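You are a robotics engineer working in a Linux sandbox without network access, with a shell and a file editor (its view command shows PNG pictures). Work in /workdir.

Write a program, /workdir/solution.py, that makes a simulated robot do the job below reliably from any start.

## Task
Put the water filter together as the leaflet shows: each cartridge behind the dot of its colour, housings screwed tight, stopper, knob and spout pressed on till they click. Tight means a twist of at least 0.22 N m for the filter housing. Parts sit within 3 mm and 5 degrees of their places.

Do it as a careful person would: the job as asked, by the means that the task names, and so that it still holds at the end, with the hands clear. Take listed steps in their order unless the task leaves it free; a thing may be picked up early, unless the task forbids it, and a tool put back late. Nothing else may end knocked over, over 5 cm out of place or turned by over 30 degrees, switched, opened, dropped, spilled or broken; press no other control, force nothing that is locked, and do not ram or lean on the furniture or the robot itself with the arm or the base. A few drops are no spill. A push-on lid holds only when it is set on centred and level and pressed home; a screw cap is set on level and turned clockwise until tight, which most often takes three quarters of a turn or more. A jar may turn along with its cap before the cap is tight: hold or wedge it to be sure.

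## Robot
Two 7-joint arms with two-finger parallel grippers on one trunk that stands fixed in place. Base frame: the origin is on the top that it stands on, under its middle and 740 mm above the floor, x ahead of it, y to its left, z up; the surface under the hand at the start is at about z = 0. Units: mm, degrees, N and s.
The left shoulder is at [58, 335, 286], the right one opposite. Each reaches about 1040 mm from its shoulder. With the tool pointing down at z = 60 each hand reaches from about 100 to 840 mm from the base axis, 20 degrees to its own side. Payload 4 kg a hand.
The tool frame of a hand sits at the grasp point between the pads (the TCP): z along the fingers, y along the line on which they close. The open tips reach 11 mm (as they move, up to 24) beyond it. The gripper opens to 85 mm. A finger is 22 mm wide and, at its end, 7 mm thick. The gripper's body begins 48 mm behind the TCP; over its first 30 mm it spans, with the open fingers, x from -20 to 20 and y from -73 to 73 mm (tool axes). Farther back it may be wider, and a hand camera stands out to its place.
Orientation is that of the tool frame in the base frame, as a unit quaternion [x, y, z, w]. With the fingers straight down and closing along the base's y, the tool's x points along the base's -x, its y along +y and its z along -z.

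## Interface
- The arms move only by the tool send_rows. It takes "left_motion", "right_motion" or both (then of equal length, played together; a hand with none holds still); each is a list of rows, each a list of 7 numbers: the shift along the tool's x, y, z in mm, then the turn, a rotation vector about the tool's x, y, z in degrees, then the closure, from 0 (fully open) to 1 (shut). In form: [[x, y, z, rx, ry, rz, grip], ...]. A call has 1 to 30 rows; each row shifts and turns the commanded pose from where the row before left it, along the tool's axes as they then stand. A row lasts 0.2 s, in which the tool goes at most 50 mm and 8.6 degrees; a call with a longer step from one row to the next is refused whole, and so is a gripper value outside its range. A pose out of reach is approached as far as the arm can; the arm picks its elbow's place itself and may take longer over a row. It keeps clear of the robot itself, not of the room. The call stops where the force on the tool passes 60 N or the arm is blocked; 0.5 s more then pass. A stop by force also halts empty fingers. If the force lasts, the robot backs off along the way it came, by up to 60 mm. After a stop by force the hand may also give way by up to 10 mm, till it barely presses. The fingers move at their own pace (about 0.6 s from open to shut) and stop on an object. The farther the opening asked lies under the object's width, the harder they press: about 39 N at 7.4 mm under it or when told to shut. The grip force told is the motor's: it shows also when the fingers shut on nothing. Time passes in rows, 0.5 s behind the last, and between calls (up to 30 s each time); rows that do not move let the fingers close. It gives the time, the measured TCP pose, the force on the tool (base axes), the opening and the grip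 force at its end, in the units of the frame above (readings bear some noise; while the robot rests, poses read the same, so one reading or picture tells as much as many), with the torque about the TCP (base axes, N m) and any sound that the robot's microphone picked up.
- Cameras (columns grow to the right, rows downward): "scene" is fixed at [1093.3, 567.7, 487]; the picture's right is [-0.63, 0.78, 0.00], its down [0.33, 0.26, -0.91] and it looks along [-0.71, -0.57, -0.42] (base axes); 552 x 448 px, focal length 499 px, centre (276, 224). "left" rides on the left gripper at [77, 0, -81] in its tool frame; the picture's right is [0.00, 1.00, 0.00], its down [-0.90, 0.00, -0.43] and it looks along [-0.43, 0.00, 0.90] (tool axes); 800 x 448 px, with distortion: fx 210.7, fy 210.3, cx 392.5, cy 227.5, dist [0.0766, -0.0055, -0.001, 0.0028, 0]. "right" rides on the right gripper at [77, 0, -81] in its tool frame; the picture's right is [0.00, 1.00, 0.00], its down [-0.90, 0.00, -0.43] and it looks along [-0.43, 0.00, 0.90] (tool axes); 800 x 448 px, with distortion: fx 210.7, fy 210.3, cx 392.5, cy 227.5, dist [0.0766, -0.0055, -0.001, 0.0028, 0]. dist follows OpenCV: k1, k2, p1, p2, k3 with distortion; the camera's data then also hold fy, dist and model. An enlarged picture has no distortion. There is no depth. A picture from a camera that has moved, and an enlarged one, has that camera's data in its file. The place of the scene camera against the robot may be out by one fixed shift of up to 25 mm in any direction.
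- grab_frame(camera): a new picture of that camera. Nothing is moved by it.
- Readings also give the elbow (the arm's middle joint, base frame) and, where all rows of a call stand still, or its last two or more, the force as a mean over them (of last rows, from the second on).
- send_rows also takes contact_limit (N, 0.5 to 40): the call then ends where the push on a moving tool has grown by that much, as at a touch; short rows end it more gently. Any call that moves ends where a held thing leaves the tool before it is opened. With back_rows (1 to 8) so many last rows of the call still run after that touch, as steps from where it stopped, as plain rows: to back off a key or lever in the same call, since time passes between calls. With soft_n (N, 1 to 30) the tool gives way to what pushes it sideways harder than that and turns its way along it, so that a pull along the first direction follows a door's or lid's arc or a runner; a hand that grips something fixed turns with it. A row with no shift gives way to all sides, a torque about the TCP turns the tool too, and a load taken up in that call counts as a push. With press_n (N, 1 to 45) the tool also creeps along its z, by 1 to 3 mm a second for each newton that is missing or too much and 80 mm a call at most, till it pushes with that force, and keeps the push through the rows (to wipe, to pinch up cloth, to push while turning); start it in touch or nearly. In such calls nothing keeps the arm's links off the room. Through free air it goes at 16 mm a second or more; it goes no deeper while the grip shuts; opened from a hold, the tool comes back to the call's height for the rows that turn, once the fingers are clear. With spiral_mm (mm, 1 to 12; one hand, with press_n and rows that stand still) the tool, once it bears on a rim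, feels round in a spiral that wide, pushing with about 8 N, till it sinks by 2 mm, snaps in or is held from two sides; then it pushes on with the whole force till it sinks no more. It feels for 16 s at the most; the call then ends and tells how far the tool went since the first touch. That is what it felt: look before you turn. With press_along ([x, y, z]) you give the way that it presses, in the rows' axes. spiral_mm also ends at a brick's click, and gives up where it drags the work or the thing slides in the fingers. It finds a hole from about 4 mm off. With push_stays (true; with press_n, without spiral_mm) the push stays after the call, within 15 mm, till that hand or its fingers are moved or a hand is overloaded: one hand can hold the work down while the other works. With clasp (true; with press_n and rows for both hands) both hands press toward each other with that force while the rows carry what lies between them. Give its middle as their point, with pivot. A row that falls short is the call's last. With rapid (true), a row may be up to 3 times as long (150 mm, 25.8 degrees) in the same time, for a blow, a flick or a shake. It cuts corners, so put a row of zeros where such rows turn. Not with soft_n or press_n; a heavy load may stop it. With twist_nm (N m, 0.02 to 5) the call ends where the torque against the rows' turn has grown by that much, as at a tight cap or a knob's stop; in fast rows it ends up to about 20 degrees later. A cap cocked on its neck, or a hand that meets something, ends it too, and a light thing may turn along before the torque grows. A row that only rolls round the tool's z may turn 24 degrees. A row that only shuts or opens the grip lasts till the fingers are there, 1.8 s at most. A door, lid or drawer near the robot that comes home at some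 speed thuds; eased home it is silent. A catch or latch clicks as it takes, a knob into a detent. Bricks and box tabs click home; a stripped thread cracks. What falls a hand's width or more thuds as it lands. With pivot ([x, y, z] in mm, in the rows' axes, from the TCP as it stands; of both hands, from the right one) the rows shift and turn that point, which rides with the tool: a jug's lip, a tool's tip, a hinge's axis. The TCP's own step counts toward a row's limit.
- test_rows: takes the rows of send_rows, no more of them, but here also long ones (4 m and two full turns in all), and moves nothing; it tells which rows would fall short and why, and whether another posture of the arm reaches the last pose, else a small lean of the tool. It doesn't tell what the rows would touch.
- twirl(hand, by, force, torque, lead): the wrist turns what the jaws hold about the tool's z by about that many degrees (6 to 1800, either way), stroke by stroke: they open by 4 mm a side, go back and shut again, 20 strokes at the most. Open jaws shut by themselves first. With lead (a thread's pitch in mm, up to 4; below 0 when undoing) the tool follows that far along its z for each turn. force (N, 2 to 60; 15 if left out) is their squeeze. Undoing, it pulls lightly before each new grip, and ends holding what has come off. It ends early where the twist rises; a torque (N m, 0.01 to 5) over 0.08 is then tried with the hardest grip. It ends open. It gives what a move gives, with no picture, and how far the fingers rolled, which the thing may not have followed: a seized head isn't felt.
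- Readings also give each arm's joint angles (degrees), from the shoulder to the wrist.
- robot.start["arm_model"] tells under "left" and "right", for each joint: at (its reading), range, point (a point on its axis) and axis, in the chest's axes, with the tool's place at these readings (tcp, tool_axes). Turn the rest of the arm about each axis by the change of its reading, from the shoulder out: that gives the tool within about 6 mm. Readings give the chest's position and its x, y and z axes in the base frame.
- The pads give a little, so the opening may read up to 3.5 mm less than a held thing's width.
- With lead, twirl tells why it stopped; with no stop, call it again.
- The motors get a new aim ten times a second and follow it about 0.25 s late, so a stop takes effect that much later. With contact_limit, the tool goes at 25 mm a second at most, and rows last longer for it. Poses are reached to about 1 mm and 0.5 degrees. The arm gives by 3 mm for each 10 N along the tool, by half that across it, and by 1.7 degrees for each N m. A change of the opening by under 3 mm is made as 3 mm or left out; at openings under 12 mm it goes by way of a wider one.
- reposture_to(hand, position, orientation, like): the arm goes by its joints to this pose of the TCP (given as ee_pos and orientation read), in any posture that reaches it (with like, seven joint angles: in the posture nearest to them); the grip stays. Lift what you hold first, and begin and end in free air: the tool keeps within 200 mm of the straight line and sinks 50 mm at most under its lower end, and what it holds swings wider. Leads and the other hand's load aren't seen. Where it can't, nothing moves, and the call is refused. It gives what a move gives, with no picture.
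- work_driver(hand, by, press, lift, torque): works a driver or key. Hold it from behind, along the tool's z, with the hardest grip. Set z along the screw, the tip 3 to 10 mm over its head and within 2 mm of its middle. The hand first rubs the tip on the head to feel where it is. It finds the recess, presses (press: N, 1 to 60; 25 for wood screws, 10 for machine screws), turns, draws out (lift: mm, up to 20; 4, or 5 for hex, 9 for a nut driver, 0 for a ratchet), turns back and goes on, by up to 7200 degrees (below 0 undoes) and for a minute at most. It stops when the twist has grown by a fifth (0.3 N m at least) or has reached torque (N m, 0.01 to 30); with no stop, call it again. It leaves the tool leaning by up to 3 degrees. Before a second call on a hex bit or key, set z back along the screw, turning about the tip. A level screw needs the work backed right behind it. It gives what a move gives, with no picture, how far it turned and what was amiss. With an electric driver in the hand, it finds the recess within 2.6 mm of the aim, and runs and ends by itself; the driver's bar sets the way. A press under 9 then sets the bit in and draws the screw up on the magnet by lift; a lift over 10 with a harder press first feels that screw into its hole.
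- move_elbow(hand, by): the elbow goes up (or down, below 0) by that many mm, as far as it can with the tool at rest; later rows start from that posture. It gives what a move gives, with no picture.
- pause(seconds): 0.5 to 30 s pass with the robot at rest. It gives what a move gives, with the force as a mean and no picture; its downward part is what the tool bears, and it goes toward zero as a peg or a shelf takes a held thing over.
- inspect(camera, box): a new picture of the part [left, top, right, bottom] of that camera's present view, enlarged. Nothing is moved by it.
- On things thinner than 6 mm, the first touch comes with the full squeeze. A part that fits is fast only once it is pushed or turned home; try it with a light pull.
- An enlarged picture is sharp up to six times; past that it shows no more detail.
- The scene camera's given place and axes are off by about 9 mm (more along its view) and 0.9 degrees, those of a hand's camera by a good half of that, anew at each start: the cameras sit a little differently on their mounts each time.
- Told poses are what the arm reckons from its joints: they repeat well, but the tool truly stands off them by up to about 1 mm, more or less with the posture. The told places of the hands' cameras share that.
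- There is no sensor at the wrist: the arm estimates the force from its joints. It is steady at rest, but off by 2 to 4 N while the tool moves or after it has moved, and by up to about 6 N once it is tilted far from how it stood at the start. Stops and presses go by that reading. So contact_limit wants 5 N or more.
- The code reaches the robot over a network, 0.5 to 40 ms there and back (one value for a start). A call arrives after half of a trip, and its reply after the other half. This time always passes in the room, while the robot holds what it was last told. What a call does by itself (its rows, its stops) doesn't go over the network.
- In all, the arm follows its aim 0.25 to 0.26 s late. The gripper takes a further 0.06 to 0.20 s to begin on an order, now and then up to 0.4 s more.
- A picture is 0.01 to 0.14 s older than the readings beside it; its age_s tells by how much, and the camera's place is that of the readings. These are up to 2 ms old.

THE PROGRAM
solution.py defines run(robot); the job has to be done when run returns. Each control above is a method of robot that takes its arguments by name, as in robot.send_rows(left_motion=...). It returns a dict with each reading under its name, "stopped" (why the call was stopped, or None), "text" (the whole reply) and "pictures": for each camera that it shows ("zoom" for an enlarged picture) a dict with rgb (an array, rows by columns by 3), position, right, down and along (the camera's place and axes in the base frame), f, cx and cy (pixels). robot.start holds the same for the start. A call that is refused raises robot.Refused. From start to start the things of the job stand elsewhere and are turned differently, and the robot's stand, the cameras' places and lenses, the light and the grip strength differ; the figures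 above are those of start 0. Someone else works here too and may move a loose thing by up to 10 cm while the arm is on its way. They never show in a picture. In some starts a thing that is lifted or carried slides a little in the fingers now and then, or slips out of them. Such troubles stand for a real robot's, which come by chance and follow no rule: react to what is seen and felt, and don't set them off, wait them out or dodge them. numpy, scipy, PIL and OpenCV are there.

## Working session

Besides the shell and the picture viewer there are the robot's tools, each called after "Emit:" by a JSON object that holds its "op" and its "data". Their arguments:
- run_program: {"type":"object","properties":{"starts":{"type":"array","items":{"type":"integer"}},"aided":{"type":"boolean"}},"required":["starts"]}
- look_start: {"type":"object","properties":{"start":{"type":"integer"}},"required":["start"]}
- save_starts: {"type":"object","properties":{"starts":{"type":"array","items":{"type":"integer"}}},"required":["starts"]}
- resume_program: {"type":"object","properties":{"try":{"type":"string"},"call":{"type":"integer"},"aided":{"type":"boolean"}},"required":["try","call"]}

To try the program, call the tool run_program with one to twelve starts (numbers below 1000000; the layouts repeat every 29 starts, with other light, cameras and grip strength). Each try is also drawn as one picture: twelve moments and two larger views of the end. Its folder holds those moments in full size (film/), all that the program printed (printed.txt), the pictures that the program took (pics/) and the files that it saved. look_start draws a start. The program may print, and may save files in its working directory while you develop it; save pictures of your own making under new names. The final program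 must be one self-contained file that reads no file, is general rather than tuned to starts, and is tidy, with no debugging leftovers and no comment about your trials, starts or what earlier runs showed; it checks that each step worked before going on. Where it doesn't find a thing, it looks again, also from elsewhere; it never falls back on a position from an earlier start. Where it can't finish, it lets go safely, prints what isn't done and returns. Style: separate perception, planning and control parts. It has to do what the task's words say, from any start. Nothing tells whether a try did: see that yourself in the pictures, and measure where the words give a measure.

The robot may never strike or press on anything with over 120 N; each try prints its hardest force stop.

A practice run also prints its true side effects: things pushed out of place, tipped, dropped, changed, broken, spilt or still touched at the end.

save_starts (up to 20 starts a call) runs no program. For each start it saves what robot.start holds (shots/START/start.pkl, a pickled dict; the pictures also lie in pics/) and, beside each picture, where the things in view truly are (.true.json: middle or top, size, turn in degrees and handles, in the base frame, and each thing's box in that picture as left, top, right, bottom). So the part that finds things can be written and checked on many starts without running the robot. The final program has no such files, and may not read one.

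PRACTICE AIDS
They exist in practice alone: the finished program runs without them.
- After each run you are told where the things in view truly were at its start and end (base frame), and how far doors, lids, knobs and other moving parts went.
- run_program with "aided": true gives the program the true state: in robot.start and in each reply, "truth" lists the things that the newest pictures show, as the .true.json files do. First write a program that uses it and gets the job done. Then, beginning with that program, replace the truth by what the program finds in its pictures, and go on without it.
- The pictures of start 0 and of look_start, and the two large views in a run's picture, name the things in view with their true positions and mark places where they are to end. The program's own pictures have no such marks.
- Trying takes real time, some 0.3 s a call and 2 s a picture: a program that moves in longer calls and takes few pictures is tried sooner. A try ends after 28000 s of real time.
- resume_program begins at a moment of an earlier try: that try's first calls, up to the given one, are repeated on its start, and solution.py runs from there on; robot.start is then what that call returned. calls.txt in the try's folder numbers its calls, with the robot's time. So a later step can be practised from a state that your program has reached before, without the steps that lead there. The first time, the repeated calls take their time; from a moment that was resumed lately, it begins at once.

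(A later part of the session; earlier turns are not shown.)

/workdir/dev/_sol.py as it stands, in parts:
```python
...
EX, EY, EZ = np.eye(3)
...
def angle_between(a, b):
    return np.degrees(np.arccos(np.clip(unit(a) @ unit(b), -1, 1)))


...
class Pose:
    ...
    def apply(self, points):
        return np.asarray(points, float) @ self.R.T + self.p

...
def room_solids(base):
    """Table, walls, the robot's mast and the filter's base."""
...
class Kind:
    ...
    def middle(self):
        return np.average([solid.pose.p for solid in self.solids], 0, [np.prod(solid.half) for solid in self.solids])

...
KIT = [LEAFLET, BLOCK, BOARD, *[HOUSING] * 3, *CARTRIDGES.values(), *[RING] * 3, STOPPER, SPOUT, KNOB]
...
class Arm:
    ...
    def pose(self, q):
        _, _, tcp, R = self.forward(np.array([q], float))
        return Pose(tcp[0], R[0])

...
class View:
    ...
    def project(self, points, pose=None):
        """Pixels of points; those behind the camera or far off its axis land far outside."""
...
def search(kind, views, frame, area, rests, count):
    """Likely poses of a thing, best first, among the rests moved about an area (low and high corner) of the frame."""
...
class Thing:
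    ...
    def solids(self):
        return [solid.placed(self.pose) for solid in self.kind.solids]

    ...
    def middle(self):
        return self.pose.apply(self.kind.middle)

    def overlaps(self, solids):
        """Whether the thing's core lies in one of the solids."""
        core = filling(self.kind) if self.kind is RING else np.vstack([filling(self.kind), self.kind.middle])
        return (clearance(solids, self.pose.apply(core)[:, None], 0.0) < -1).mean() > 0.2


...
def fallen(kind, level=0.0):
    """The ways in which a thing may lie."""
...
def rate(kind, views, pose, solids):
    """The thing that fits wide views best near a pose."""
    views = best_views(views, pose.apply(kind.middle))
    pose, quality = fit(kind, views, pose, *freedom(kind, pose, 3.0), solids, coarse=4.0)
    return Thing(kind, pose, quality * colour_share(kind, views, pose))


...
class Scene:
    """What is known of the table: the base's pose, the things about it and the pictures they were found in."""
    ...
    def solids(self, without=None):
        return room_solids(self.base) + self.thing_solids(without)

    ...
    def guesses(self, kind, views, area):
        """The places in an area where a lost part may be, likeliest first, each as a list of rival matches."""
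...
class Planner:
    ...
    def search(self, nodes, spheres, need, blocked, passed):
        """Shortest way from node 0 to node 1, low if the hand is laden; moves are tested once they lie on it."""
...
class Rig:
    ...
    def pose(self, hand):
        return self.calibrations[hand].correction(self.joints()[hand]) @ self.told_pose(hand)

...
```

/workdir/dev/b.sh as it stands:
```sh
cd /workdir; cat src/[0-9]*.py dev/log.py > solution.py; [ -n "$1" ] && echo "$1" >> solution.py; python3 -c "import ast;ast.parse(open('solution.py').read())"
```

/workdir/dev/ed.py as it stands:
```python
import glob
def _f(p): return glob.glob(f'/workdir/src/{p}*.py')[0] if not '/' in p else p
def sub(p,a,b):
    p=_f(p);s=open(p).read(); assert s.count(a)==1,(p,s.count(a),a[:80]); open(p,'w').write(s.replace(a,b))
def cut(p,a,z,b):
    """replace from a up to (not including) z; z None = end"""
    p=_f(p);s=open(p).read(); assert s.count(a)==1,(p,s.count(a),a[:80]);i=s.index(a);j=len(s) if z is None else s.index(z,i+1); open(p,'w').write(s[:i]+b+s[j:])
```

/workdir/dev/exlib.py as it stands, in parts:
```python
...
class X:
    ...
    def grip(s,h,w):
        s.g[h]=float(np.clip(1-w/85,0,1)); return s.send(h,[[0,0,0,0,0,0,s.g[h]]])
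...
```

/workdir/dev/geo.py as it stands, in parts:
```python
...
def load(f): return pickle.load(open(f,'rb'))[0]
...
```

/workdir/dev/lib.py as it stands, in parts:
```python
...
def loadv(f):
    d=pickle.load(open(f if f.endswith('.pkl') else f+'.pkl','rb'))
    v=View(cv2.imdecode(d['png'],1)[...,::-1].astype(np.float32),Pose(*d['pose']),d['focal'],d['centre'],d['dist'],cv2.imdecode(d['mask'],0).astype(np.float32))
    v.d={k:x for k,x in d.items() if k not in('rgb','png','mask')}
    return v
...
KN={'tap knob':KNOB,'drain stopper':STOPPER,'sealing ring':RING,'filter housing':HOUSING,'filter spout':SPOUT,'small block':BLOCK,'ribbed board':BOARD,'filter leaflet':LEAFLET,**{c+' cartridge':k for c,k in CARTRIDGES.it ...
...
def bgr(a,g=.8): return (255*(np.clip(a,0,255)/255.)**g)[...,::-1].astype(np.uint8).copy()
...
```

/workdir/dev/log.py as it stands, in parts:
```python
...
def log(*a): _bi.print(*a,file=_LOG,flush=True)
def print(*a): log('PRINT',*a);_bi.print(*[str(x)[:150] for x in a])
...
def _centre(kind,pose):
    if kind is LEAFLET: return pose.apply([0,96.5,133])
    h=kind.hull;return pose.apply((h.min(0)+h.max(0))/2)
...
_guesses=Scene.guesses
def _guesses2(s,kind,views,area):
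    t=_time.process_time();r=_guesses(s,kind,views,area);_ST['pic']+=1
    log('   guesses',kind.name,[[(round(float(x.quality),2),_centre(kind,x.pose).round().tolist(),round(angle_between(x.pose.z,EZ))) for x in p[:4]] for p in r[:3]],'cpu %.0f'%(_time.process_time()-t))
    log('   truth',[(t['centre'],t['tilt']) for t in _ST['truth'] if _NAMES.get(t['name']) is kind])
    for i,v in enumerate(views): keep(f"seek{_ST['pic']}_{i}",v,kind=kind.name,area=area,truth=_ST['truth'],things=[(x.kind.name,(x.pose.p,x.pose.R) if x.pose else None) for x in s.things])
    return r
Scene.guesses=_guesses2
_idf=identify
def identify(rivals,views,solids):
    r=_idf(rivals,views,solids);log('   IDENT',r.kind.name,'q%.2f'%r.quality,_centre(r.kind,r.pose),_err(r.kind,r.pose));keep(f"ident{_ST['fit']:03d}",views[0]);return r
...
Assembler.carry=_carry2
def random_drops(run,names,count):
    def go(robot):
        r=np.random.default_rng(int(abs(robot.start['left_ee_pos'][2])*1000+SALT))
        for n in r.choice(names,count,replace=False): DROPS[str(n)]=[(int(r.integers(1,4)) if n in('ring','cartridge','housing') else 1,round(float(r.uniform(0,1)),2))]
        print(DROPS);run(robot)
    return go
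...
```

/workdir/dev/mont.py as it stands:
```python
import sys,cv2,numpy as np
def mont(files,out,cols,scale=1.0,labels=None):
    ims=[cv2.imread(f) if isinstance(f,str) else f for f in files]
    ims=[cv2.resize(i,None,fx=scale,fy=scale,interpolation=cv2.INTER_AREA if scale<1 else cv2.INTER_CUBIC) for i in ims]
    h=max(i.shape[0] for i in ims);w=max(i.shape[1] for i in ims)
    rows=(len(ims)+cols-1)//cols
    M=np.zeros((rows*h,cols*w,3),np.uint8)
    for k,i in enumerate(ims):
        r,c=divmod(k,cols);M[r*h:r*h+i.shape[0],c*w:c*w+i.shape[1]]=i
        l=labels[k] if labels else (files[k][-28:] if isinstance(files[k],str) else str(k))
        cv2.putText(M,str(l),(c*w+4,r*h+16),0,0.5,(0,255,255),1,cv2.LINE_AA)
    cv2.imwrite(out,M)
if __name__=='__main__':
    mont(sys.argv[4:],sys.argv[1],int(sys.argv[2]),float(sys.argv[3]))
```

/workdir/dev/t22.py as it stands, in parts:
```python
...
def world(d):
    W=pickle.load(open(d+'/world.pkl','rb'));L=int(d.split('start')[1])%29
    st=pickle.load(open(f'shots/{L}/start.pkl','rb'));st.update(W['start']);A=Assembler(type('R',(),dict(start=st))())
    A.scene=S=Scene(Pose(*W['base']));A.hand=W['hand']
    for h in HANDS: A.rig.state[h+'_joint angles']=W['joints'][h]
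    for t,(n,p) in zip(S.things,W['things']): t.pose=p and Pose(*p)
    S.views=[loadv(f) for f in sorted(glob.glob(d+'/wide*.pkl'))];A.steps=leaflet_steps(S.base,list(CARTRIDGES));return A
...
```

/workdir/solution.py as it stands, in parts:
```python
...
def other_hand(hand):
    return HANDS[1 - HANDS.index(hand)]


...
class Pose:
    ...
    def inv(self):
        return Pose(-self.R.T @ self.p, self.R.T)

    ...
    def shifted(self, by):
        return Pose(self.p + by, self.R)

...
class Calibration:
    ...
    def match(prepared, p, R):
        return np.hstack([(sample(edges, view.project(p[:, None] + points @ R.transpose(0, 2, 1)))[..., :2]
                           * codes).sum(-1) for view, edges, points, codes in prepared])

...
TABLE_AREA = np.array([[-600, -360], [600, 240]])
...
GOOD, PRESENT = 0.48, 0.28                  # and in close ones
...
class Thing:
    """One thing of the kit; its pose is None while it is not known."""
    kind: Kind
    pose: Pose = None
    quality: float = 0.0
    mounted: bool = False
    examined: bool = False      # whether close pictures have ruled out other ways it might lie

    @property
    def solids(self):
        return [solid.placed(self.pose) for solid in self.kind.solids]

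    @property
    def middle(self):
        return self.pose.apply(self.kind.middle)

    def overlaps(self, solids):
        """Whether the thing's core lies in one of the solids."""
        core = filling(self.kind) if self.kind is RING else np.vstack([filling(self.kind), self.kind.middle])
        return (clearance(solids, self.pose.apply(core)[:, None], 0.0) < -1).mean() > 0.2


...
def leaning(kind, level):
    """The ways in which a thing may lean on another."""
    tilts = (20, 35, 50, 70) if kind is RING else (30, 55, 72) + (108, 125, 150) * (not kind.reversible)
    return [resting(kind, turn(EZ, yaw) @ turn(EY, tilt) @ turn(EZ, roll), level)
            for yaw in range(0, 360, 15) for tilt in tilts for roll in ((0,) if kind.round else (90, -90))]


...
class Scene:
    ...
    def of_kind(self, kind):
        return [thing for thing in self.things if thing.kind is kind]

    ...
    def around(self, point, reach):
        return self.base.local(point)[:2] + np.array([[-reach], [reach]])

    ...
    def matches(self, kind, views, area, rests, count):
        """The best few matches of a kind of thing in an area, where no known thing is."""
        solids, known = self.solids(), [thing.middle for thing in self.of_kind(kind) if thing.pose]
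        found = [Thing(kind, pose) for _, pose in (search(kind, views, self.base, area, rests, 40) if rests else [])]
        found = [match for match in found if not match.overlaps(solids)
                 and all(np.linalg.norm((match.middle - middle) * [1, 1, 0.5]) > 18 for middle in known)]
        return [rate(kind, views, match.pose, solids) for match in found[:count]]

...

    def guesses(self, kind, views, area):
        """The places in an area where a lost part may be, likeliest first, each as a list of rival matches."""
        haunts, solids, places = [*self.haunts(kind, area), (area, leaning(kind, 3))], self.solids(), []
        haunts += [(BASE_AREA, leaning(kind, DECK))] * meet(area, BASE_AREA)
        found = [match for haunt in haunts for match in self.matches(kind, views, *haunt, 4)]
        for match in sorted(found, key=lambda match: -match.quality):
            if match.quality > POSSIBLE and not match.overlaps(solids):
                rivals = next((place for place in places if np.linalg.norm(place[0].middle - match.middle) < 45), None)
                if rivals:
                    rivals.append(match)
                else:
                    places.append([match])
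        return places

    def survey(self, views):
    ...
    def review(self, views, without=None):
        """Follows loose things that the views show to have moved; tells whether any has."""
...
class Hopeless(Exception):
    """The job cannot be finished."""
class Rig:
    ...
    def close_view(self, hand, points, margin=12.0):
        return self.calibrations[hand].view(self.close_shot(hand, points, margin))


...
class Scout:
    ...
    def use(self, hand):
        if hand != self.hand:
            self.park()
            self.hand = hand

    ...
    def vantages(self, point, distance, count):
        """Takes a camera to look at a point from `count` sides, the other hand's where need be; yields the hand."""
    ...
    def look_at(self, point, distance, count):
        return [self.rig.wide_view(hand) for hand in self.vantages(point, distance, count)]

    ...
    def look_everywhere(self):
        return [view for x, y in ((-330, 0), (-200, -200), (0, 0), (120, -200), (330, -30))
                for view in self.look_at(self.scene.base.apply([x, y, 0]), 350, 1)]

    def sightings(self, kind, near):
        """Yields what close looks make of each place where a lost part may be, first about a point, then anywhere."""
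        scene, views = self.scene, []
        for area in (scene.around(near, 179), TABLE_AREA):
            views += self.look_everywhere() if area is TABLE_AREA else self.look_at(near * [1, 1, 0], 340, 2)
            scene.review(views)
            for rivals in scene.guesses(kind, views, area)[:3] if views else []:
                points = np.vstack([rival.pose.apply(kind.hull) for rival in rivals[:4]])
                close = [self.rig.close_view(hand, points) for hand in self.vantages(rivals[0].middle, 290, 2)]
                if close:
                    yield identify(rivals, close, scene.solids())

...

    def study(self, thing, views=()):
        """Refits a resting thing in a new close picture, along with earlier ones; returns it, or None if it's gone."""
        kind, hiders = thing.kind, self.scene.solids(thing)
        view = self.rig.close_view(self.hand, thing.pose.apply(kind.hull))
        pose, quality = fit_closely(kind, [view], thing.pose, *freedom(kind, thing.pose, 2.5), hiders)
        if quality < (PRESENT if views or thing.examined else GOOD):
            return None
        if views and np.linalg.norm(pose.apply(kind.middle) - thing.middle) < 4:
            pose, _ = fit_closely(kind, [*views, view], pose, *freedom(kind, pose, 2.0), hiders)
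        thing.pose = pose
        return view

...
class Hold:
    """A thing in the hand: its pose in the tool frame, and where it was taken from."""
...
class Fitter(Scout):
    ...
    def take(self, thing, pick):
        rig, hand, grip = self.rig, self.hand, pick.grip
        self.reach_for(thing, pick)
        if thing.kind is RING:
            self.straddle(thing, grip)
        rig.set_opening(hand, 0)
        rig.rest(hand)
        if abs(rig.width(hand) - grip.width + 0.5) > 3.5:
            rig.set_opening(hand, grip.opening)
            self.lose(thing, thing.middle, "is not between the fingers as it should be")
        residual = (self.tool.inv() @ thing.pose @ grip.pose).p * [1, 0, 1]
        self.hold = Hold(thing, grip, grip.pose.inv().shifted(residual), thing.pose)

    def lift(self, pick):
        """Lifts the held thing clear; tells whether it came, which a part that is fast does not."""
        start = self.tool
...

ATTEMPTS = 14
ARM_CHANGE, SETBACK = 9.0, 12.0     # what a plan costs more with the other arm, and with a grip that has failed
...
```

```bash
cd /workdir && cat > dev/t40.py <<'E'
import sys;sys.path.insert(0,'dev')
from lib import *
K={k.name:k for k in KIT}
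r,n=sys.argv[1],sys.argv[2]
V=[loadv(f) for f in sorted(glob.glob(f'runs/{r}/seek{n}_*.pkl'))];d=V[0].d;W=pickle.load(open(f'runs/{r}/world.pkl','rb'));S=Scene(Pose(*W['base']))
SV=[loadv(f) for f in glob.glob(f'runs/{r}/wide*.pkl')]
for t,(n,p) in zip(S.things,d['things']): t.pose=p and Pose(*p)
k=K[d['kind']];T=[x for x in d['truth'] if KN[x['name']] is k];print(T);c=np.array(T[0]['centre'])
G=S.guesses(k,V,d['area'])
for p in G[:8]: print([(round(x.quality,2),x.middle.round().tolist(),round(angle_between(x.pose.z,EZ))) for x in p[:1]],'before %.2f'%rate(k,SV,p[0].pose,room_solids(S.base)).quality)
best=max((rate(k,V,Pose(c*[1,1,0])@x,S.solids()) for x in fallen(k)),key=lambda m:m.quality);print('true',best.quality,best.middle,best.pose.z,best.overlaps(S.solids()),'before %.2f'%rate(k,SV,best.pose,room_solids(S.base)).quality)
for sc,p in search(k,V,S.base,d['area'],fallen(k),400):
    if np.linalg.norm(p.apply(k.middle)-c)<15: print('score',sc,p.apply(k.middle))
print([round(sc,2) for sc,p in search(k,V,S.base,d['area'],fallen(k),40)])
ims=[]
for v in V[:4]:
    u=v.project(c[None])[0].astype(int);im=bgr(np.pad(v.rgb,((200,200),(200,200),(0,0))));ims.append(cv2.resize(im[u[1]+150:u[1]+250,u[0]+140:u[0]+260],None,fx=2.5,fy=2.5))
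cv2.imwrite('dev/o/m.png',np.hstack(ims))
E
python dev/t40.py 041_start156 1;  python dev/t40.py 041_start156 2 | head -12
```

```text
[{'name': 'tap knob', 'centre': [399.0, 46.0, 14.0], 'size': [29.0, 29.0, 21.0], 'yaw': 27.0, 'tilt': 87, 'foot_top_z': [-6.0, 34.0]}]
[(np.float64(0.7), [314.0, 71.0, 37.0], 88)] before 0.40
[(np.float64(0.51), [414.0, -116.0, 22.0], 117)] before 0.42
[(np.float64(0.47), [429.0, 44.0, 22.0], 115)] before 0.41
[(np.float64(0.39), [359.0, 23.0, 37.0], 90)] before 0.33
[(np.float64(0.36), [685.0, 104.0, 31.0], 90)] before 0.11
[(np.float64(0.27), [717.0, -15.0, 47.0], 117)] before 0.27
[(np.float64(0.26), [717.0, -80.0, 46.0], 117)] before 0.23
[(np.float64(0.26), [585.0, -137.0, 15.0], 90)] before 0.17
true 0.40689384849383986 [389.71  41.56  15.2 ] [-0.27  0.96  0.01] False before 0.31
score 0.2113438 [396.66  50.99  14.64]
[np.float32(0.44), np.float32(0.33), np.float32(0.32), np.float32(0.31), np.float32(0.31), np.float32(0.27), np.float32(0.25), np.float32(0.23), np.float32(0.23), np.float32(0.23), np.float32(0.22), np.float32(0.22), np.float32(0.22), np.float32(0.21), np.float32(0.21), np.float32(0.2), np.float32(0.2), np.float32(0.2), np.float32(0.19), np.float32(0.19), np.float32(0.19), np.float32(0.18), np.float32(0.18), np.float32(0.18), np.float32(0.17), np.float32(0.17), np.float32(0.17), np.float32(0.17), np.float32(0.17), np.float32(0.17), np.float32(0.17), np.float32(0.17), np.float32(0.16), np.float32(0.16), np.float32(0.16), np.float32(0.16), np.float32(0.15), np.float32(0.15), np.float32(0.15), np.float32(0.14)]
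[{'name': 'tap knob', 'centre': [399.0, 46.0, 14.0], 'size': [29.0, 29.0, 21.0], 'yaw': 27.0, 'tilt': 87, 'foot_top_z': [-6.0, 34.0]}]
[(np.float64(0.52), [848.0, -76.0, 20.0], 103)] before 0.36
[(np.float64(0.48), [317.0, 68.0, 36.0], 90)] before 0.37
[(np.float64(0.39), [430.0, -118.0, 21.0], 126)] before 0.40
[(np.float64(0.36), [918.0, -43.0, 11.0], 0)] before 0.06
[(np.float64(0.33), [362.0, 22.0, 44.0], 90)] before 0.27
[(np.float64(0.32), [503.0, -119.0, 20.0], 128)] before 0.31
[(np.float64(0.31), [399.0, 50.0, 11.0], 0)] before 0.24
[(np.float64(0.27), [523.0, 40.0, 37.0], 90)] before 0.32
true 0.374084040218256 [398.63  40.05  15.48] [ 0.02 -1.    0.  ] False before 0.43
score 0.19599514 [400.51  42.55  14.64]
[np.float32(0.47), np.float32(0.41), np.float32(0.38), np.float32(0.36), np.float32(0.36), np.float32(0.34), np.float32(0.34), np.float32(0.34), np.float32(0.33), np.float32(0.32), np.float32(0.32), np.float32(0.32), np.float32(0.32), np.float32(0.31), np.float32(0.31), np.float32(0.3), np.float32(0.29), np.float32(0.29), np.float32(0.29), np.float32(0.29), np.float32(0.28), np.float32(0.28), np.float32(0.27), np.float32(0.27), np.float32(0.26), np.float32(0.26), np.float32(0.26), np.float32(0.25), np.float32(0.24), np.float32(0.24), np.float32(0.24), np.float32(0.24), np.float32(0.24), np.float32(0.23), np.float32(0.23), np.float32(0.23), np.float32(0.23), np.float32(0.23), np.float32(0.23), np.float32(0.23)]Traceback (most recent call last):
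  File "/workdir/dev/t40.py", line 17, in <module>
    u=v.project(c[None])[0].astype(int);im=bgr(np.pad(v.rgb,((200,200),(200,200),(0,0))));ims.append(cv2.resize(im[u[1]+150:u[1]+250,u[0]+140:u[0]+260],None,fx=2.5,fy=2.5))
                                                                                                     ~~~~~~~~~~^^^^^^^^^^^^^^^^^^^^^^^^^^^^^^^^^^^^^^^^^^^^^^^^^^^^^^^^^^^^
cv2.error: OpenCV(4.12.0) /io/opencv/modules/imgproc/src/resize.cpp:4208: error: (-215:Assertion failed) !ssize.empty() in function 'resize'
```

View /workdir/dev/o/m.png

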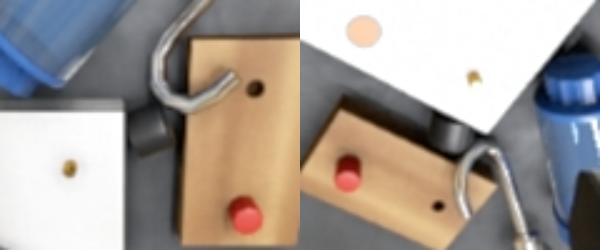

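```bash
cd /workdir && cat > dev/e42.py <<'E'
import sys;sys.path.insert(0,'dev')
from ed import *
sub('23','''    examined: bool = False      # whether close pictures have ruled out other ways it might lie
''','''    examined: bool = False      # whether close pictures have ruled out other ways it might lie
    origin: np.ndarray = None   # where its middle was when it was first gripped
''')
sub('23','''    def guesses(self, kind, views, area):
        """The places in an area where a lost part may be, likeliest first, each as a list of rival matches."""
        haunts, solids, places = [*self.haunts(kind, area), (area, leaning(kind, 3))], self.solids(), []
''','''    def merit(self, thing, match):
        """How good a match for a lost part is, less what the survey showed there while the part was elsewhere."""
        origins = [other.origin for other in self.of_kind(thing.kind) if other.origin is not None]
        if thing.origin is None or np.linalg.norm(origins - match.middle, axis=1).min() < 30:
            return match.quality
        return match.quality - 0.5 * rate(thing.kind, self.views, match.pose, room_solids(self.base)).quality

    def guesses(self, thing, views, area):
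        """The places in an area where a lost part may be, likeliest first, each as a list of rival matches."""
        kind, solids, places = thing.kind, self.solids(), []
        haunts = [*self.haunts(kind, area), (area, leaning(kind, 3))]
''')
sub('23','''                    places.append([match])
        return places
''','''                    places.append([match])
        return sorted(places, key=lambda place: -self.merit(thing, place[0]))
''')
cut('41','    def sightings(','    def study(','''    def sightings(self, thing, near):
        """Yields what close looks make of each place where a lost part may be, first about a point, then anywhere."""
        scene, views = self.scene, []
        for area in (scene.around(near, 179), TABLE_AREA):
            views += self.look_everywhere() if area is TABLE_AREA else self.look_at(near * [1, 1, 0], 340, 2)
            scene.review(views)
            for rivals in scene.guesses(thing, views, area)[:3] if views else []:
                points = np.vstack([rival.pose.apply(thing.kind.hull) for rival in rivals[:4]])
                close = [self.rig.close_view(hand, points) for hand in self.vantages(rivals[0].middle, 290, 2)]
                if close:
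                    yield identify(rivals, close, scene.solids())

    def seek(self, thing, near):
        """Finds a part that is not where it was."""
        best, merit = None, 0.75 * PRESENT
        for _ in range(3):
            for sighting in self.sightings(thing, near):
                if sighting.quality > PRESENT + 0.05 and self.scene.merit(thing, sighting) > merit:
                    best, merit = sighting, self.scene.merit(thing, sighting)
                if merit > GOOD:
                    break
            if best:
                thing.pose, thing.examined = best.pose, True
                return
            self.use(other_hand(self.hand))
        raise Hopeless(f"a {thing.kind.name} is nowhere to be seen")

''')
sub('42','''        self.hold = Hold(thing, grip, grip.pose.inv().shifted(residual), thing.pose)
''','''        self.hold = Hold(thing, grip, grip.pose.inv().shifted(residual), thing.pose)
        if thing.origin is None:
            thing.origin = thing.middle
''')
sub('50','ATTEMPTS = 14','ATTEMPTS = 24')
E
python dev/e42.py; python - <<'E'
s=open('/workdir/dev/log.py').read()
s=s.replace("def _guesses2(s,kind,views,area):\n    t=_time.process_time();r=_guesses(s,kind,views,area)","def _guesses2(s,thing,views,area):\n    kind=thing.kind;t=_time.process_time();r=_guesses(s,thing,views,area)")
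s=s.replace("_idf=identify\n","_mer=Scene.merit\ndef _mer2(s,t,m):\n    r=_mer(s,t,m);m.merit=r;return r\nScene.merit=_mer2\n_idf=identify\n")
s=s.replace("[[(round(float(x.quality),2),_centre(kind,x.pose)","[[(round(float(x.quality),2),round(float(getattr(x,'merit',0)),2),_centre(kind,x.pose)")
s=s.replace("        for n in r.choice(names,count,replace=False):","        for n in [*r.choice(names,count,replace=False),*always]:").replace("def random_drops(run,names,count):","def random_drops(run,names,count,always=()):")
open('/workdir/dev/log.py','w').write(s)
E
sh dev/b.sh "run=random_drops(run,['knob','stopper','ring','cartridge','housing'],2,['spout'])"; python -c "import ast;ast.parse(open('solution.py').read())"; tail -3 dev/o/mock0.txt | cut -c1-150
```

```text
27 OK 629s n326 cpu32 
28 OK 684s n353 cpu58 
DONE
```

Emit:
{"op": "run_program", "data": {"starts": [157,158,159,160,161], "aided": true}}

```text
start 157: the program ran to its end; ended at 771 s after 302 calls; force stops 0; side effects: none; picture: runs/043_start157/film.png
truly, at the start (base frame, mm): sealing ring middle [719.0, 155.0, 19.0], turned -174.0 degrees; white cartridge middle [749.0, -56.0, 44.0], turned 154.0 degrees; sealing ring middle [641.0, 147.0, 19.0], turned -174.0 degrees; black cartridge middle [738.0, -150.0, 44.0], turned -41.0 degrees; sealing ring middle [563.0, 139.0, 19.0], turned -174.0 degrees; orange cartridge middle [881.0, -33.0, 44.0], turned -159.0 degrees; filter housing middle [322.0, 73.0, 62.0], turned -163.0 degrees; filter housing middle [248.0, -107.0, 62.0], turned 171.0 degrees; filter housing middle [228.0, 34.0, 62.0], turned -177.0 degrees; filter spout middle [332.0, 155.0, 19.0], turned 39.0 degrees; drain stopper middle [443.0, 193.0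, 25.0], turned -163.0 degrees; tap knob middle [443.0, 87.0, 11.0], turned 36.0 degrees; filter leaflet middle [438.0, -273.0, 133.0], turned -178.0 degrees; small block middle [409.0, 183.0, 11.0], turned -163.0 degrees; ribbed board middle [641.0, 147.0, 9.0], turned -174.0 degrees
truly, at the end (base frame, mm): sealing ring middle [719.0, 155.0, 19.0], turned -174.0 degrees; white cartridge middle [749.0, -56.0, 44.0], turned 154.0 degrees; sealing ring middle [641.0, 147.0, 19.0], turned -174.0 degrees; black cartridge middle [738.0, -150.0, 44.0], turned -41.0 degrees; sealing ring middle [563.0, 139.0, 19.0], turned -174.0 degrees; orange cartridge middle [881.0, -33.0, 44.0], turned -159.0 degrees; filter housing middle [322.0, 73.0, 62.0], turned -163.0 degrees; filter housing middle [248.0, -107.0, 62.0], turned 171.0 degrees; filter housing middle [228.0, 34.0, 62.0], turned -177.0 degrees; filter spout middle [332.0, 155.0, 19.0], turned 39.0 degrees; drain stopper middle [398.0, 391.0, 9.0], turned 143.0 degrees; tap knob middle [365.0, 1.0, 41.0], turned 35.0 degrees
{'stopper': [(1, 0.75)], 'cartridge': [(1, 0.23)], 'spout': [(1, 0.3)]}
stopper: the stopper slipped out of the fingers
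Stopped: a stopper is nowhere to be seen
Not done: stopper, ring behind the white dot, ring behind the black dot, ring behind the orange dot, white cartridge, black cartridge, orange cartridg

start 158: the program ran to its end; ended at 2234 s after 722 calls; force stops 0; side effects: none; picture: runs/043_start158/film.png
truly, at the start (base frame, mm): sealing ring middle [180.0, 218.0, 19.0], turned -81.0 degrees; white cartridge middle [313.0, 242.0, 44.0], turned -109.0 degrees; sealing ring middle [192.0, 140.0, 19.0], turned -81.0 degrees; black cartridge middle [397.0, 207.0, 44.0], turned -73.0 degrees; sealing ring middle [204.0, 63.0, 19.0], turned -81.0 degrees; orange cartridge middle [317.0, 313.0, 44.0], turned -122.0 degrees; filter housing middle [304.0, -235.0, 62.0], turned -79.0 degrees; filter housing middle [389.0, -243.0, 27.0], turned 92.0 degrees; filter housing middle [274.0, -379.0, 27.0], turned 30.0 degrees; filter spout middle [128.0, -169.0, 73.0], turned -76.0 degrees; drain stopper middle [107.0, -84.0, 25.0], turned -76.0 degrees; tap knob middle [230.0, -62.0, 11.0], turned -106.0 degrees; filter leaflet middle [533.0, -128.0, 133.0], turned -91.0 degrees; ribbed board middle [192.0, 140.0, 9.0], turned -81.0 degrees; small block middle [115.0, -118.0, 11.0], turned -76.0 degrees
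truly, at the end (base frame, mm): sealing ring middle [180.0, 218.0, 19.0], turned -81.0 degrees; white cartridge middle [313.0, 242.0, 44.0], turned -109.0 degrees; sealing ring middle [192.0, 140.0, 19.0], turned -81.0 degrees; black cartridge middle [397.0, 207.0, 44.0], turned -73.0 degrees; sealing ring middle [204.0, 63.0, 19.0], turned -81.0 degrees; orange cartridge middle [317.0, 313.0, 44.0], turned -122.0 degrees; filter housing middle [304.0, -235.0, 62.0], turned -79.0 degrees; filter housing middle [389.0, -243.0, 27.0], turned 92.0 degrees; filter housing middle [274.0, -379.0, 27.0], turned 30.0 degrees; filter spout middle [128.0, -169.0, 73.0], turned -76.0 degrees; drain stopper middle [136.0, 411.0, 9.0], turned 112.0 degrees; tap knob middle [299.0, -135.0, 41.0], turned -5.0 degrees
{'knob': [(1, 0.11)], 'housing': [(2, 0.14)], 'spout': [(1, 0.61)]}
knob: the knob is not where it was
stopper: the stopper had to be pushed
knob: the knob can be neither gripped nor pushed
knob: the knob slipped out of the fingers
stopper: the stopper can be neither gripped nor pushed
stopper: the stopper can be neither gripped nor pushed
stopper: the stopper can be neither gripped nor pushed
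stopper: the stopper can be neither gripped nor pushed
stopper: the stopper can be neither gripped nor pushed
stopper: the stopper can be neither gripped nor pushed
stopper: the stopper can be neither gripped nor pushed
stopper: the stopper can be neither gripped nor pushed
stopper: the stopper can be neither gripped nor pushed
stopper: the stopper can be neither gripped nor pushed
Stopped: gave up on the stopper
Not done: stopper, ring behind the white dot, ring behind the black dot, ring behind the orange dot, white cartridge, black cartridge, orange cartridg

start 159: the program ran to its end; ended at 1547 s after 734 calls; force stops 0; side effects: none; picture: runs/043_start159/film.png
truly, at the start (base frame, mm): sealing ring middle [731.0, 169.0, 19.0], turned -173.0 degrees; white cartridge middle [722.0, -30.0, 44.0], turned 170.0 degrees; sealing ring middle [654.0, 159.0, 19.0], turned -173.0 degrees; black cartridge middle [753.0, -134.0, 44.0], turned -165.0 degrees; sealing ring middle [576.0, 149.0, 19.0], turned -173.0 degrees; orange cartridge middle [833.0, -3.0, 44.0], turned -161.0 degrees; filter housing middle [223.0, 18.0, 62.0], turned -148.0 degrees; filter housing middle [234.0, -150.0, 62.0], turned -175.0 degrees; filter housing middle [77.0, -127.0, 27.0], turned 55.0 degrees; filter spout middle [405.0, 181.0, 73.0], turned -178.0 degrees; drain stopper middle [492.0, 184.0, 25.0], turned -178.0 degrees; tap knob middle [439.0, 100.0, 11.0], turned 149.0 degrees; filter leaflet middle [498.0, -300.0, 133.0], turned 176.0 degrees; small block middle [457.0, 183.0, 11.0], turned -178.0 degrees; ribbed board middle [654.0, 159.0, 9.0], turned -173.0 degrees
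truly, at the end (base frame, mm): white cartridge middle [615.0, -50.0, 88.0], turned 68.0 degrees; sealing ring middle [524.0, -50.0, 32.0], turned 160.0 degrees; black cartridge middle [525.0, -50.0, 88.0], turned 164.0 degrees; sealing ring middle [615.0, -51.0, 32.0], turned 171.0 degrees; orange cartridge middle [435.0, -50.0, 88.0], turned 94.0 degrees; filter housing middle [525.0, -50.0, 96.0], turned -106.0 degrees; filter housing middle [615.0, -50.0, 96.0], turned -44.0 degrees; filter housing middle [435.0, -50.0, 96.0], turned 76.0 degrees; filter spout middle [348.0, -63.0, 81.0], turned -179.0 degrees; drain stopper middle [570.0, 8.0, 34.0], turned 88.0 degrees; tap knob middle [365.0, 1.0, 41.0], turned 148.0 degrees
{'stopper': [(1, 0.01)], 'cartridge': [(1, 0.38)], 'spout': [(1, 0.05)]}
stopper: the stopper slipped out of the fingers
stopper: the stopper does not sit in its place
stopper: the stopper is a little off where it was
white cartridge: the white cartridge slipped out of the fingers
spout: the spout slipped out of the fingers
The filter is put together.

start 160: the program ran to its end; ended at 1585 s after 753 calls; force stops 0; side effects: none; picture: runs/043_start160/film.png
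truly, at the start (base frame, mm): sealing ring middle [731.0, 114.0, 19.0], turned 177.0 degrees; white cartridge middle [777.0, -55.0, 44.0], turned 155.0 degrees; sealing ring middle [653.0, 117.0, 19.0], turned 177.0 degrees; black cartridge middle [708.0, -82.0, 44.0], turned -100.0 degrees; sealing ring middle [575.0, 120.0, 19.0], turned 177.0 degrees; orange cartridge middle [798.0, 30.0, 44.0], turned 34.0 degrees; filter housing middle [228.0, 42.0, 27.0], turned 114.0 degrees; filter housing middle [239.0, -80.0, 62.0], turned 158.0 degrees; filter housing middle [108.0, -90.0, 27.0], turned -64.0 degrees; filter spout middle [334.0, 104.0, 73.0], turned -147.0 degrees; drain stopper middle [408.0, 152.0, 25.0], turned -147.0 degrees; tap knob middle [500.0, 95.0, 11.0], turned 147.0 degrees; filter leaflet middle [409.0, -282.0, 133.0], turned -169.0 degrees; small block middle [378.0, 133.0, 11.0], turned -147.0 degrees; ribbed board middle [653.0, 117.0, 9.0], turned 177.0 degrees
truly, at the end (base frame, mm): sealing ring middle [436.0, -49.0, 32.0], turned 165.0 degrees; white cartridge middle [615.0, -50.0, 88.0], turned 135.0 degrees; sealing ring middle [616.0, -50.0, 32.0], turned 179.0 degrees; black cartridge middle [525.0, -50.0, 88.0], turned -110.0 degrees; sealing ring middle [526.0, -50.0, 32.0], turned 164.0 degrees; orange cartridge middle [435.0, -50.0, 88.0], turned -55.0 degrees; filter housing middle [615.0, -50.0, 96.0], turned -79.0 degrees; filter housing middle [525.0, -50.0, 96.0], turned 179.0 degrees; filter housing middle [435.0, -50.0, 96.0], turned -48.0 degrees; filter spout middle [348.0, -63.0, 81.0], turned -180.0 degrees; drain stopper middle [570.0, 8.0, 34.0], turned -103.0 degrees; tap knob middle [365.0, 1.0, 41.0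], turned 147.0 degrees
{'housing': [(1, 0.95)], 'stopper': [(1, 0.02)], 'spout': [(1, 0.27)]}
knob: something has been moved
stopper: the stopper is a little off where it was
stopper: the stopper slipped out of the fingers
stopper: the stopper was met by the fingers too early
housing behind the white dot: the housing slipped out of the fingers
housing behind the black dot: the housing had to be pushed
housing behind the black dot: the housing had to be pushed
spout: the spout slipped out of the fingers
The filter is put together.

start 161: the program ran to its end; ended at 1818 s after 792 calls; force stops 0; side effects: none; picture: runs/043_start161/film.png
truly, at the start (base frame, mm): sealing ring middle [715.0, 133.0, 19.0], turned 177.0 degrees; white cartridge middle [686.0, 45.0, 44.0], turned 154.0 degrees; sealing ring middle [637.0, 137.0, 19.0], turned 177.0 degrees; black cartridge middle [655.0, -123.0, 44.0], turned 155.0 degrees; sealing ring middle [559.0, 141.0, 19.0], turned 177.0 degrees; orange cartridge middle [755.0, 30.0, 44.0], turned -148.0 degrees; filter housing middle [339.0, 104.0, 62.0], turned -164.0 degrees; filter housing middle [228.0, -59.0, 62.0], turned 174.0 degrees; filter housing middle [123.0, -69.0, 62.0], turned -174.0 degrees; filter spout middle [333.0, 202.0, 11.0], turned -174.0 degrees; drain stopper middle [462.0, 222.0, 25.0], turned -164.0 degrees; tap knob middle [428.0, 121.0, 11.0], turned 175.0 degrees; filter leaflet middle [368.0, -247.0, 133.0], turned 170.0 degrees; small block middle [428.0, 212.0, 11.0], turned -165.0 degrees; ribbed board middle [637.0, 137.0, 9.0], turned 177.0 degrees
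truly, at the end (base frame, mm): sealing ring middle [384.0, -50.0, 32.0], turned 153.0 degrees; white cartridge middle [565.0, -50.0, 88.0], turned 118.0 degrees; sealing ring middle [475.0, -50.0, 32.0], turned 161.0 degrees; black cartridge middle [475.0, -50.0, 88.0], turned 155.0 degrees; sealing ring middle [564.0, -51.0, 32.0], turned 165.0 degrees; orange cartridge middle [385.0, -50.0, 88.0], turned -163.0 degrees; filter housing middle [565.0, -50.0, 96.0], turned 119.0 degrees; filter housing middle [385.0, -50.0, 96.0], turned -173.0 degrees; filter housing middle [475.0, -50.0, 96.0], turned -133.0 degrees; filter spout middle [298.0, -63.0, 81.0], turned 179.0 degrees; drain stopper middle [520.0, 8.0, 34.0], turned 174.0 degrees; tap knob middle [315.0, 1.0, 41.0], turned -175.0 degrees
{'housing': [(1, 0.99)], 'ring': [(2, 0.33)], 'spout': [(1, 0.12)]}
knob: the robot refused reposture_to: it found no way there; nothing moved
knob: the knob can be neither gripped nor pushed
stopper: the stopper is a little off where it was
Could not look from there: no clear way for the left arm
Could not look from there: no clear way for the right arm
stopper: the stopper had to be pushed
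knob: the knob is not where it was
Could not look from there: no clear way for the left arm
Could not look from there: no clear way for the right arm
Could not look from there: no clear way for the right arm
Could not look from there: no clear way for the left arm
stopper: the stopper can be neither gripped nor pushed
ring behind the black dot: the ring slipped out of the fingers
housing behind the white dot: the housing slipped out of the fingers
spout: the spout slipped out of the fingers
The filter is put together.
```

```bash
cd /workdir; for s in 158 161; do echo == $s; grep "find\|^base" runs/043_start$s/log.txt | head -14 | cut -c1-150 | sed 's/  */ /g; s/cpu.*//' | tr '\n' ';'; echo; n=$(grep -n "^STATE" runs/043_start$s/log.txt | head -1 | cut -d: -f1); tail -n +$n runs/043_start$s/log.txt | grep -v "> plan\|back_off\|put_away\|> audit\|< advance\|< seek" | sed 's/  */ /g' | uniq | awk '!/^ #/ || /TOUCH|heard|stopped/ || NR<14' | cut -c1-190 | head -30; done
```

```text
== 158
 find leaflet [(0.85, [533.0, -127.0, 134.0], 0)] ; find block [(0.75, [115.0, -118.0, 11.0], 0)] ; find board [(0.55, [191.0, 141.0, 9.0], 0)] ; find housing [(0.76, [303.0, -235.0, 62.0], 0), (0.71, [389.0, -242.0, 27.0], 92), (0.58, [275.0, -378.0, 27.0], 91)] ; find white cartridge [(0.69, [312.0, 243.0, 44.0], 0)] ; find black cartridge [(0.79, [396.0, 209.0, 44.0], 0)] ; find orange cartridge [(0.72, [315.0, 314.0, 44.0], 0)] ; find ring [(0.66, [204.0, 64.0, 19.0], 0), (0.65, [178.0, 218.0, 19.0], 0), (0.64, [191.0, 141.0, 19.0], 0)] ; find stopper [(0.6, [106.0, -84.0, 37.0], 180)] ; find spout [(0.55, [128.0, -167.0, 73.0], 0)] ; find knob [(0.77, [229.0, -61.0, 11.0], 0)] ;base [334.5 1.3 0.1] -89.74628751775151 {'left': [8.18, 1.0, -4.51, 0.29, -0.19, -0.18, 0.05, 0.08, 0.01,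 0.03, -0.0, -0.05, 0.0], 'right': [-0.79; find white cartridge [None] ; find block [None] ;
STATE 63
> advance knob
 < plan right cost 6 gripcost 0 z[0.0, 0.0, -1.0] open 45 in[-0. 0. 70.] lift[ 0. 0. 40.] q[ 35. 25. -30. 126. 22. 34. 70.] to [ 299.1 -133.9 31.1] cpu 1
 > take knob
 #64 164s send r [251.1, -197.6, 278.5] F[-1.4, 0.9, 1.1] w45.2 
 #65 167s repo r [228.8, -60.2, 100.1] F[-0.4, 0.1, 0.2] w45.2 [35, 25, -30, 126, 22, 34, 70] 
 #66 167s send r [228.9, -60.7, 100.1] F[-0.4, 0.1, 0.2] w45.2 
 fit001 knob v1 q0.73 d[ 1.1 -0.4 -0.1] r[0. 0. 0.] err[ 0.1 0.6 -0.4] tilt 0/0
 #69 169s send r [230.5, -62.1, 101.1] F[0.0, -0.6, 0.6] w45.2 
 #70 172s send r [230.8, -62.4, 53.9] F[-0.9, 1.0, 2.2] w45.2 {'contact_limit': 8.0} 
 #71 173s send r [231.5, -61.1, 38.4] F[-0.9, -1.0, 3.2] w45.2 {'contact_limit': 8.0} 
 #72 174s send r [230.3, -62.3, 30.3] F[-0.6, 0.1, 1.4] w45.2 {'contact_limit': 8.0} 
 fit002 knob v1 q0.10 d[8.4 0.6 0.1] r[ 0. -0. 0.] err[ 11.6 100.3 -0.3] tilt 0/0
PRINT knob: the knob is not where it was
STATE 74
> advance stopper
 < plan none cpu 2
 < plan none cpu 6
 < plan none cpu 0
 < plan right cost 33 gripcost 9 z[-0.77, 0.0, -0.64] open 33.5 in[45. -0. 53.6] lift[33.4 0. 83.6] q[ 4. 37. 0. 127. -3. 56. -1.] to [291.2 71.1 20.1] cpu 2
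 < plan none cpu 2
 < plan none cpu 0
 < plan right cost 15 gripcost 10 z[-0.87, 0.0, -0.5] open 33.5 in[ 30.3 -17.5 60.6] lift[ 0. 0. 40.] q[ 36. 45. -45. 113. 1. 26. -100.] to [291.2 71.1 20.1] cpu 2
 < plan none cpu 15
 < plan none cpu 0
 < plan none cpu 7
 < plan none cpu 0
 < plan none cpu 6
 < plan none cpu 0
 < plan right cost 25 gripcost 20 z[-0.71, 0.0, 0.71] open 33.5 in[49.5 0.2 49.5] lift[ 0. 0. 50.] q[ 10. 50. -41. 112. -2. 59. -46.] to [ 59.6 149.1 11.5] cpu 1
== 161
 find leaflet [(0.95, [367.0, -247.0, 134.0], 0)] ; find block [(0.74, [427.0, 213.0, 11.0], 0)] ; find board [(0.58, [636.0, 138.0, 8.0], 0)] ; find housing [(0.8, [227.0, -59.0, 62.0], 0), (0.75, [122.0, -69.0, 62.0], 0), (0.74, [338.0, 105.0, 62.0], 0)] ; find white cartridge [(0.81, [685.0, 46.0, 44.0], 0)] ; find black cartridge [(0.84, [654.0, -123.0, 44.0], 0)] ; find orange cartridge [(0.63, [754.0, 31.0, 44.0], 0)] ; find ring [(0.73, [558.0, 142.0, 19.0], 0), (0.67, [636.0, 138.0, 19.0], 0), (0.61, [715.0, 134.0, 19.0], 0)] ; find stopper [(0.6, [460.0, 222.0, 36.0], 180)] ; find spout [(0.59, [333.0, 202.0, 12.0], 96)] ; find knob [(0.82, [-120.0, -61.0, 11.0], 0)] ;base [449.2 -34.2 0. ] -179.95762138446975 {'left': [-0.78, 0.86, 6.4, 0.29, 0.0, -0.08, 0.05, -0.02, 0.0, -0.05, -0.02, -0.03, -0.0], 'right': [-2.;
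STATE 57
> advance knob
 < plan none cpu 28
 < plan right cost 10 gripcost 0 z[0.0, 0.0, -1.0] open 45 in[-0. -0. 70.] lift[ 0. 0. 40.] q[ 82. 44. -21. 86. 18. 54. 86.] to [314.2 1.7 31. ] cpu 1
 < plan right cost 2 gripcost 0 z[0.0, 0.0, -1.0] open 45 in[ -0. -0. 230.] lift[ 0. 0. 230.] q[ 68. 30. -26. 78. 14. 75. -20.] to [314.2 1.7 31. ] cpu 1
 < plan right cost 23 gripcost 10 z[0.71, 0.0, -0.71] open 45 in[ 35. -35. 49.5] lift[22.3 0. 55.7] q[ 57. 47. -0. 104. -73. 46. -40.] to [314.2 1.7 31. ] cpu 2
 < plan right cost 3 gripcost 0 z[0.0, 0.0, -1.0] open 45 in[-0. -0. 70.] lift[ 0. 0. 40.] q[ 56. 34. -27. 108. 21. 43. 40.] to [314.2 1.7 31. ] cpu 1
 < plan right cost 3 gripcost 0 z[0.0, 0.0, -1.0] open 45 in[-0. -0. 70.] lift[ 0. 0. 40.] q[ 61. 42. -22. 88. 18. 53. 46.] to [314.2 1.7 31. ] cpu 1
 < plan left cost 25 gripcost 10 z[-0.87, 0.0, -0.5] open 45 in[-58.6 15.6 35. ] lift[ 0. 0. 120.] q[ -7. -81. -119. 70. -10. 82. -113.] to [ 19. 195.5 0. ] cpu 13
 > regrip knob left
 #58 153s repo r [461.2, -329.4, 404.3] F[0.0, -0.1, 0.9] w85.2 [0, 12, 0, 75, 0, 93, 40] 
 #59 155s repo r [251.2, -328.5, 753.2] F[-1.3, -1.7, 1.5] w85.2 [0, -25, 0, 50, 0, 105, 40] 
 > take knob
 REFUSED reposture_to it found no way there; nothing moved
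 REFUSED reposture_to it found no way there; nothing moved
PRINT knob: the robot refused reposture_to: it found no way there; nothing moved
STATE 66
> advance stopper
 < plan none cpu 3
 < plan left cost 16 gripcost 11 z[-0.97, 0.0, -0.26] open 33.5 in[-20.2 -11.6 86.9] lift[ 0. 0. 60.] q[ 66. 29. 29. 113. 0. 36. 109.] to [519.2 8.9 20. ] cpu 1
 < plan left cost 28 gripcost 20 z[-0.71, 0.0, 0.71] open 33.5 in[-0. 49.5 49.5] lift[ 0. 0. 40.] q[-24. 43. 0. 109. -48. 61. -30.] to [454.8 114.9 11.4] cpu 1
 > regrip stopper left
 > take stopper
 fit001 stopper v1 q0.62 d[ 0.8 1. -0.4] r[-0. 0. 0.] err[-1.1 1. 11. ] tilt 180/0
 fit002 stopper v1 q0.58 d[-0.1 -0.6 -0.3] r[-0. 0. -0.] err[-1.2 0.4 10.6] tilt 180/0
 fit003 stopper v2 q0.59 d[ 0.1 0. -0. ] r[ 0. -0. -0.] err[-1.1 0.4 10.6] tilt 180/0
 > lift
 < lift True cpu 0
 > carry
 > lower
```

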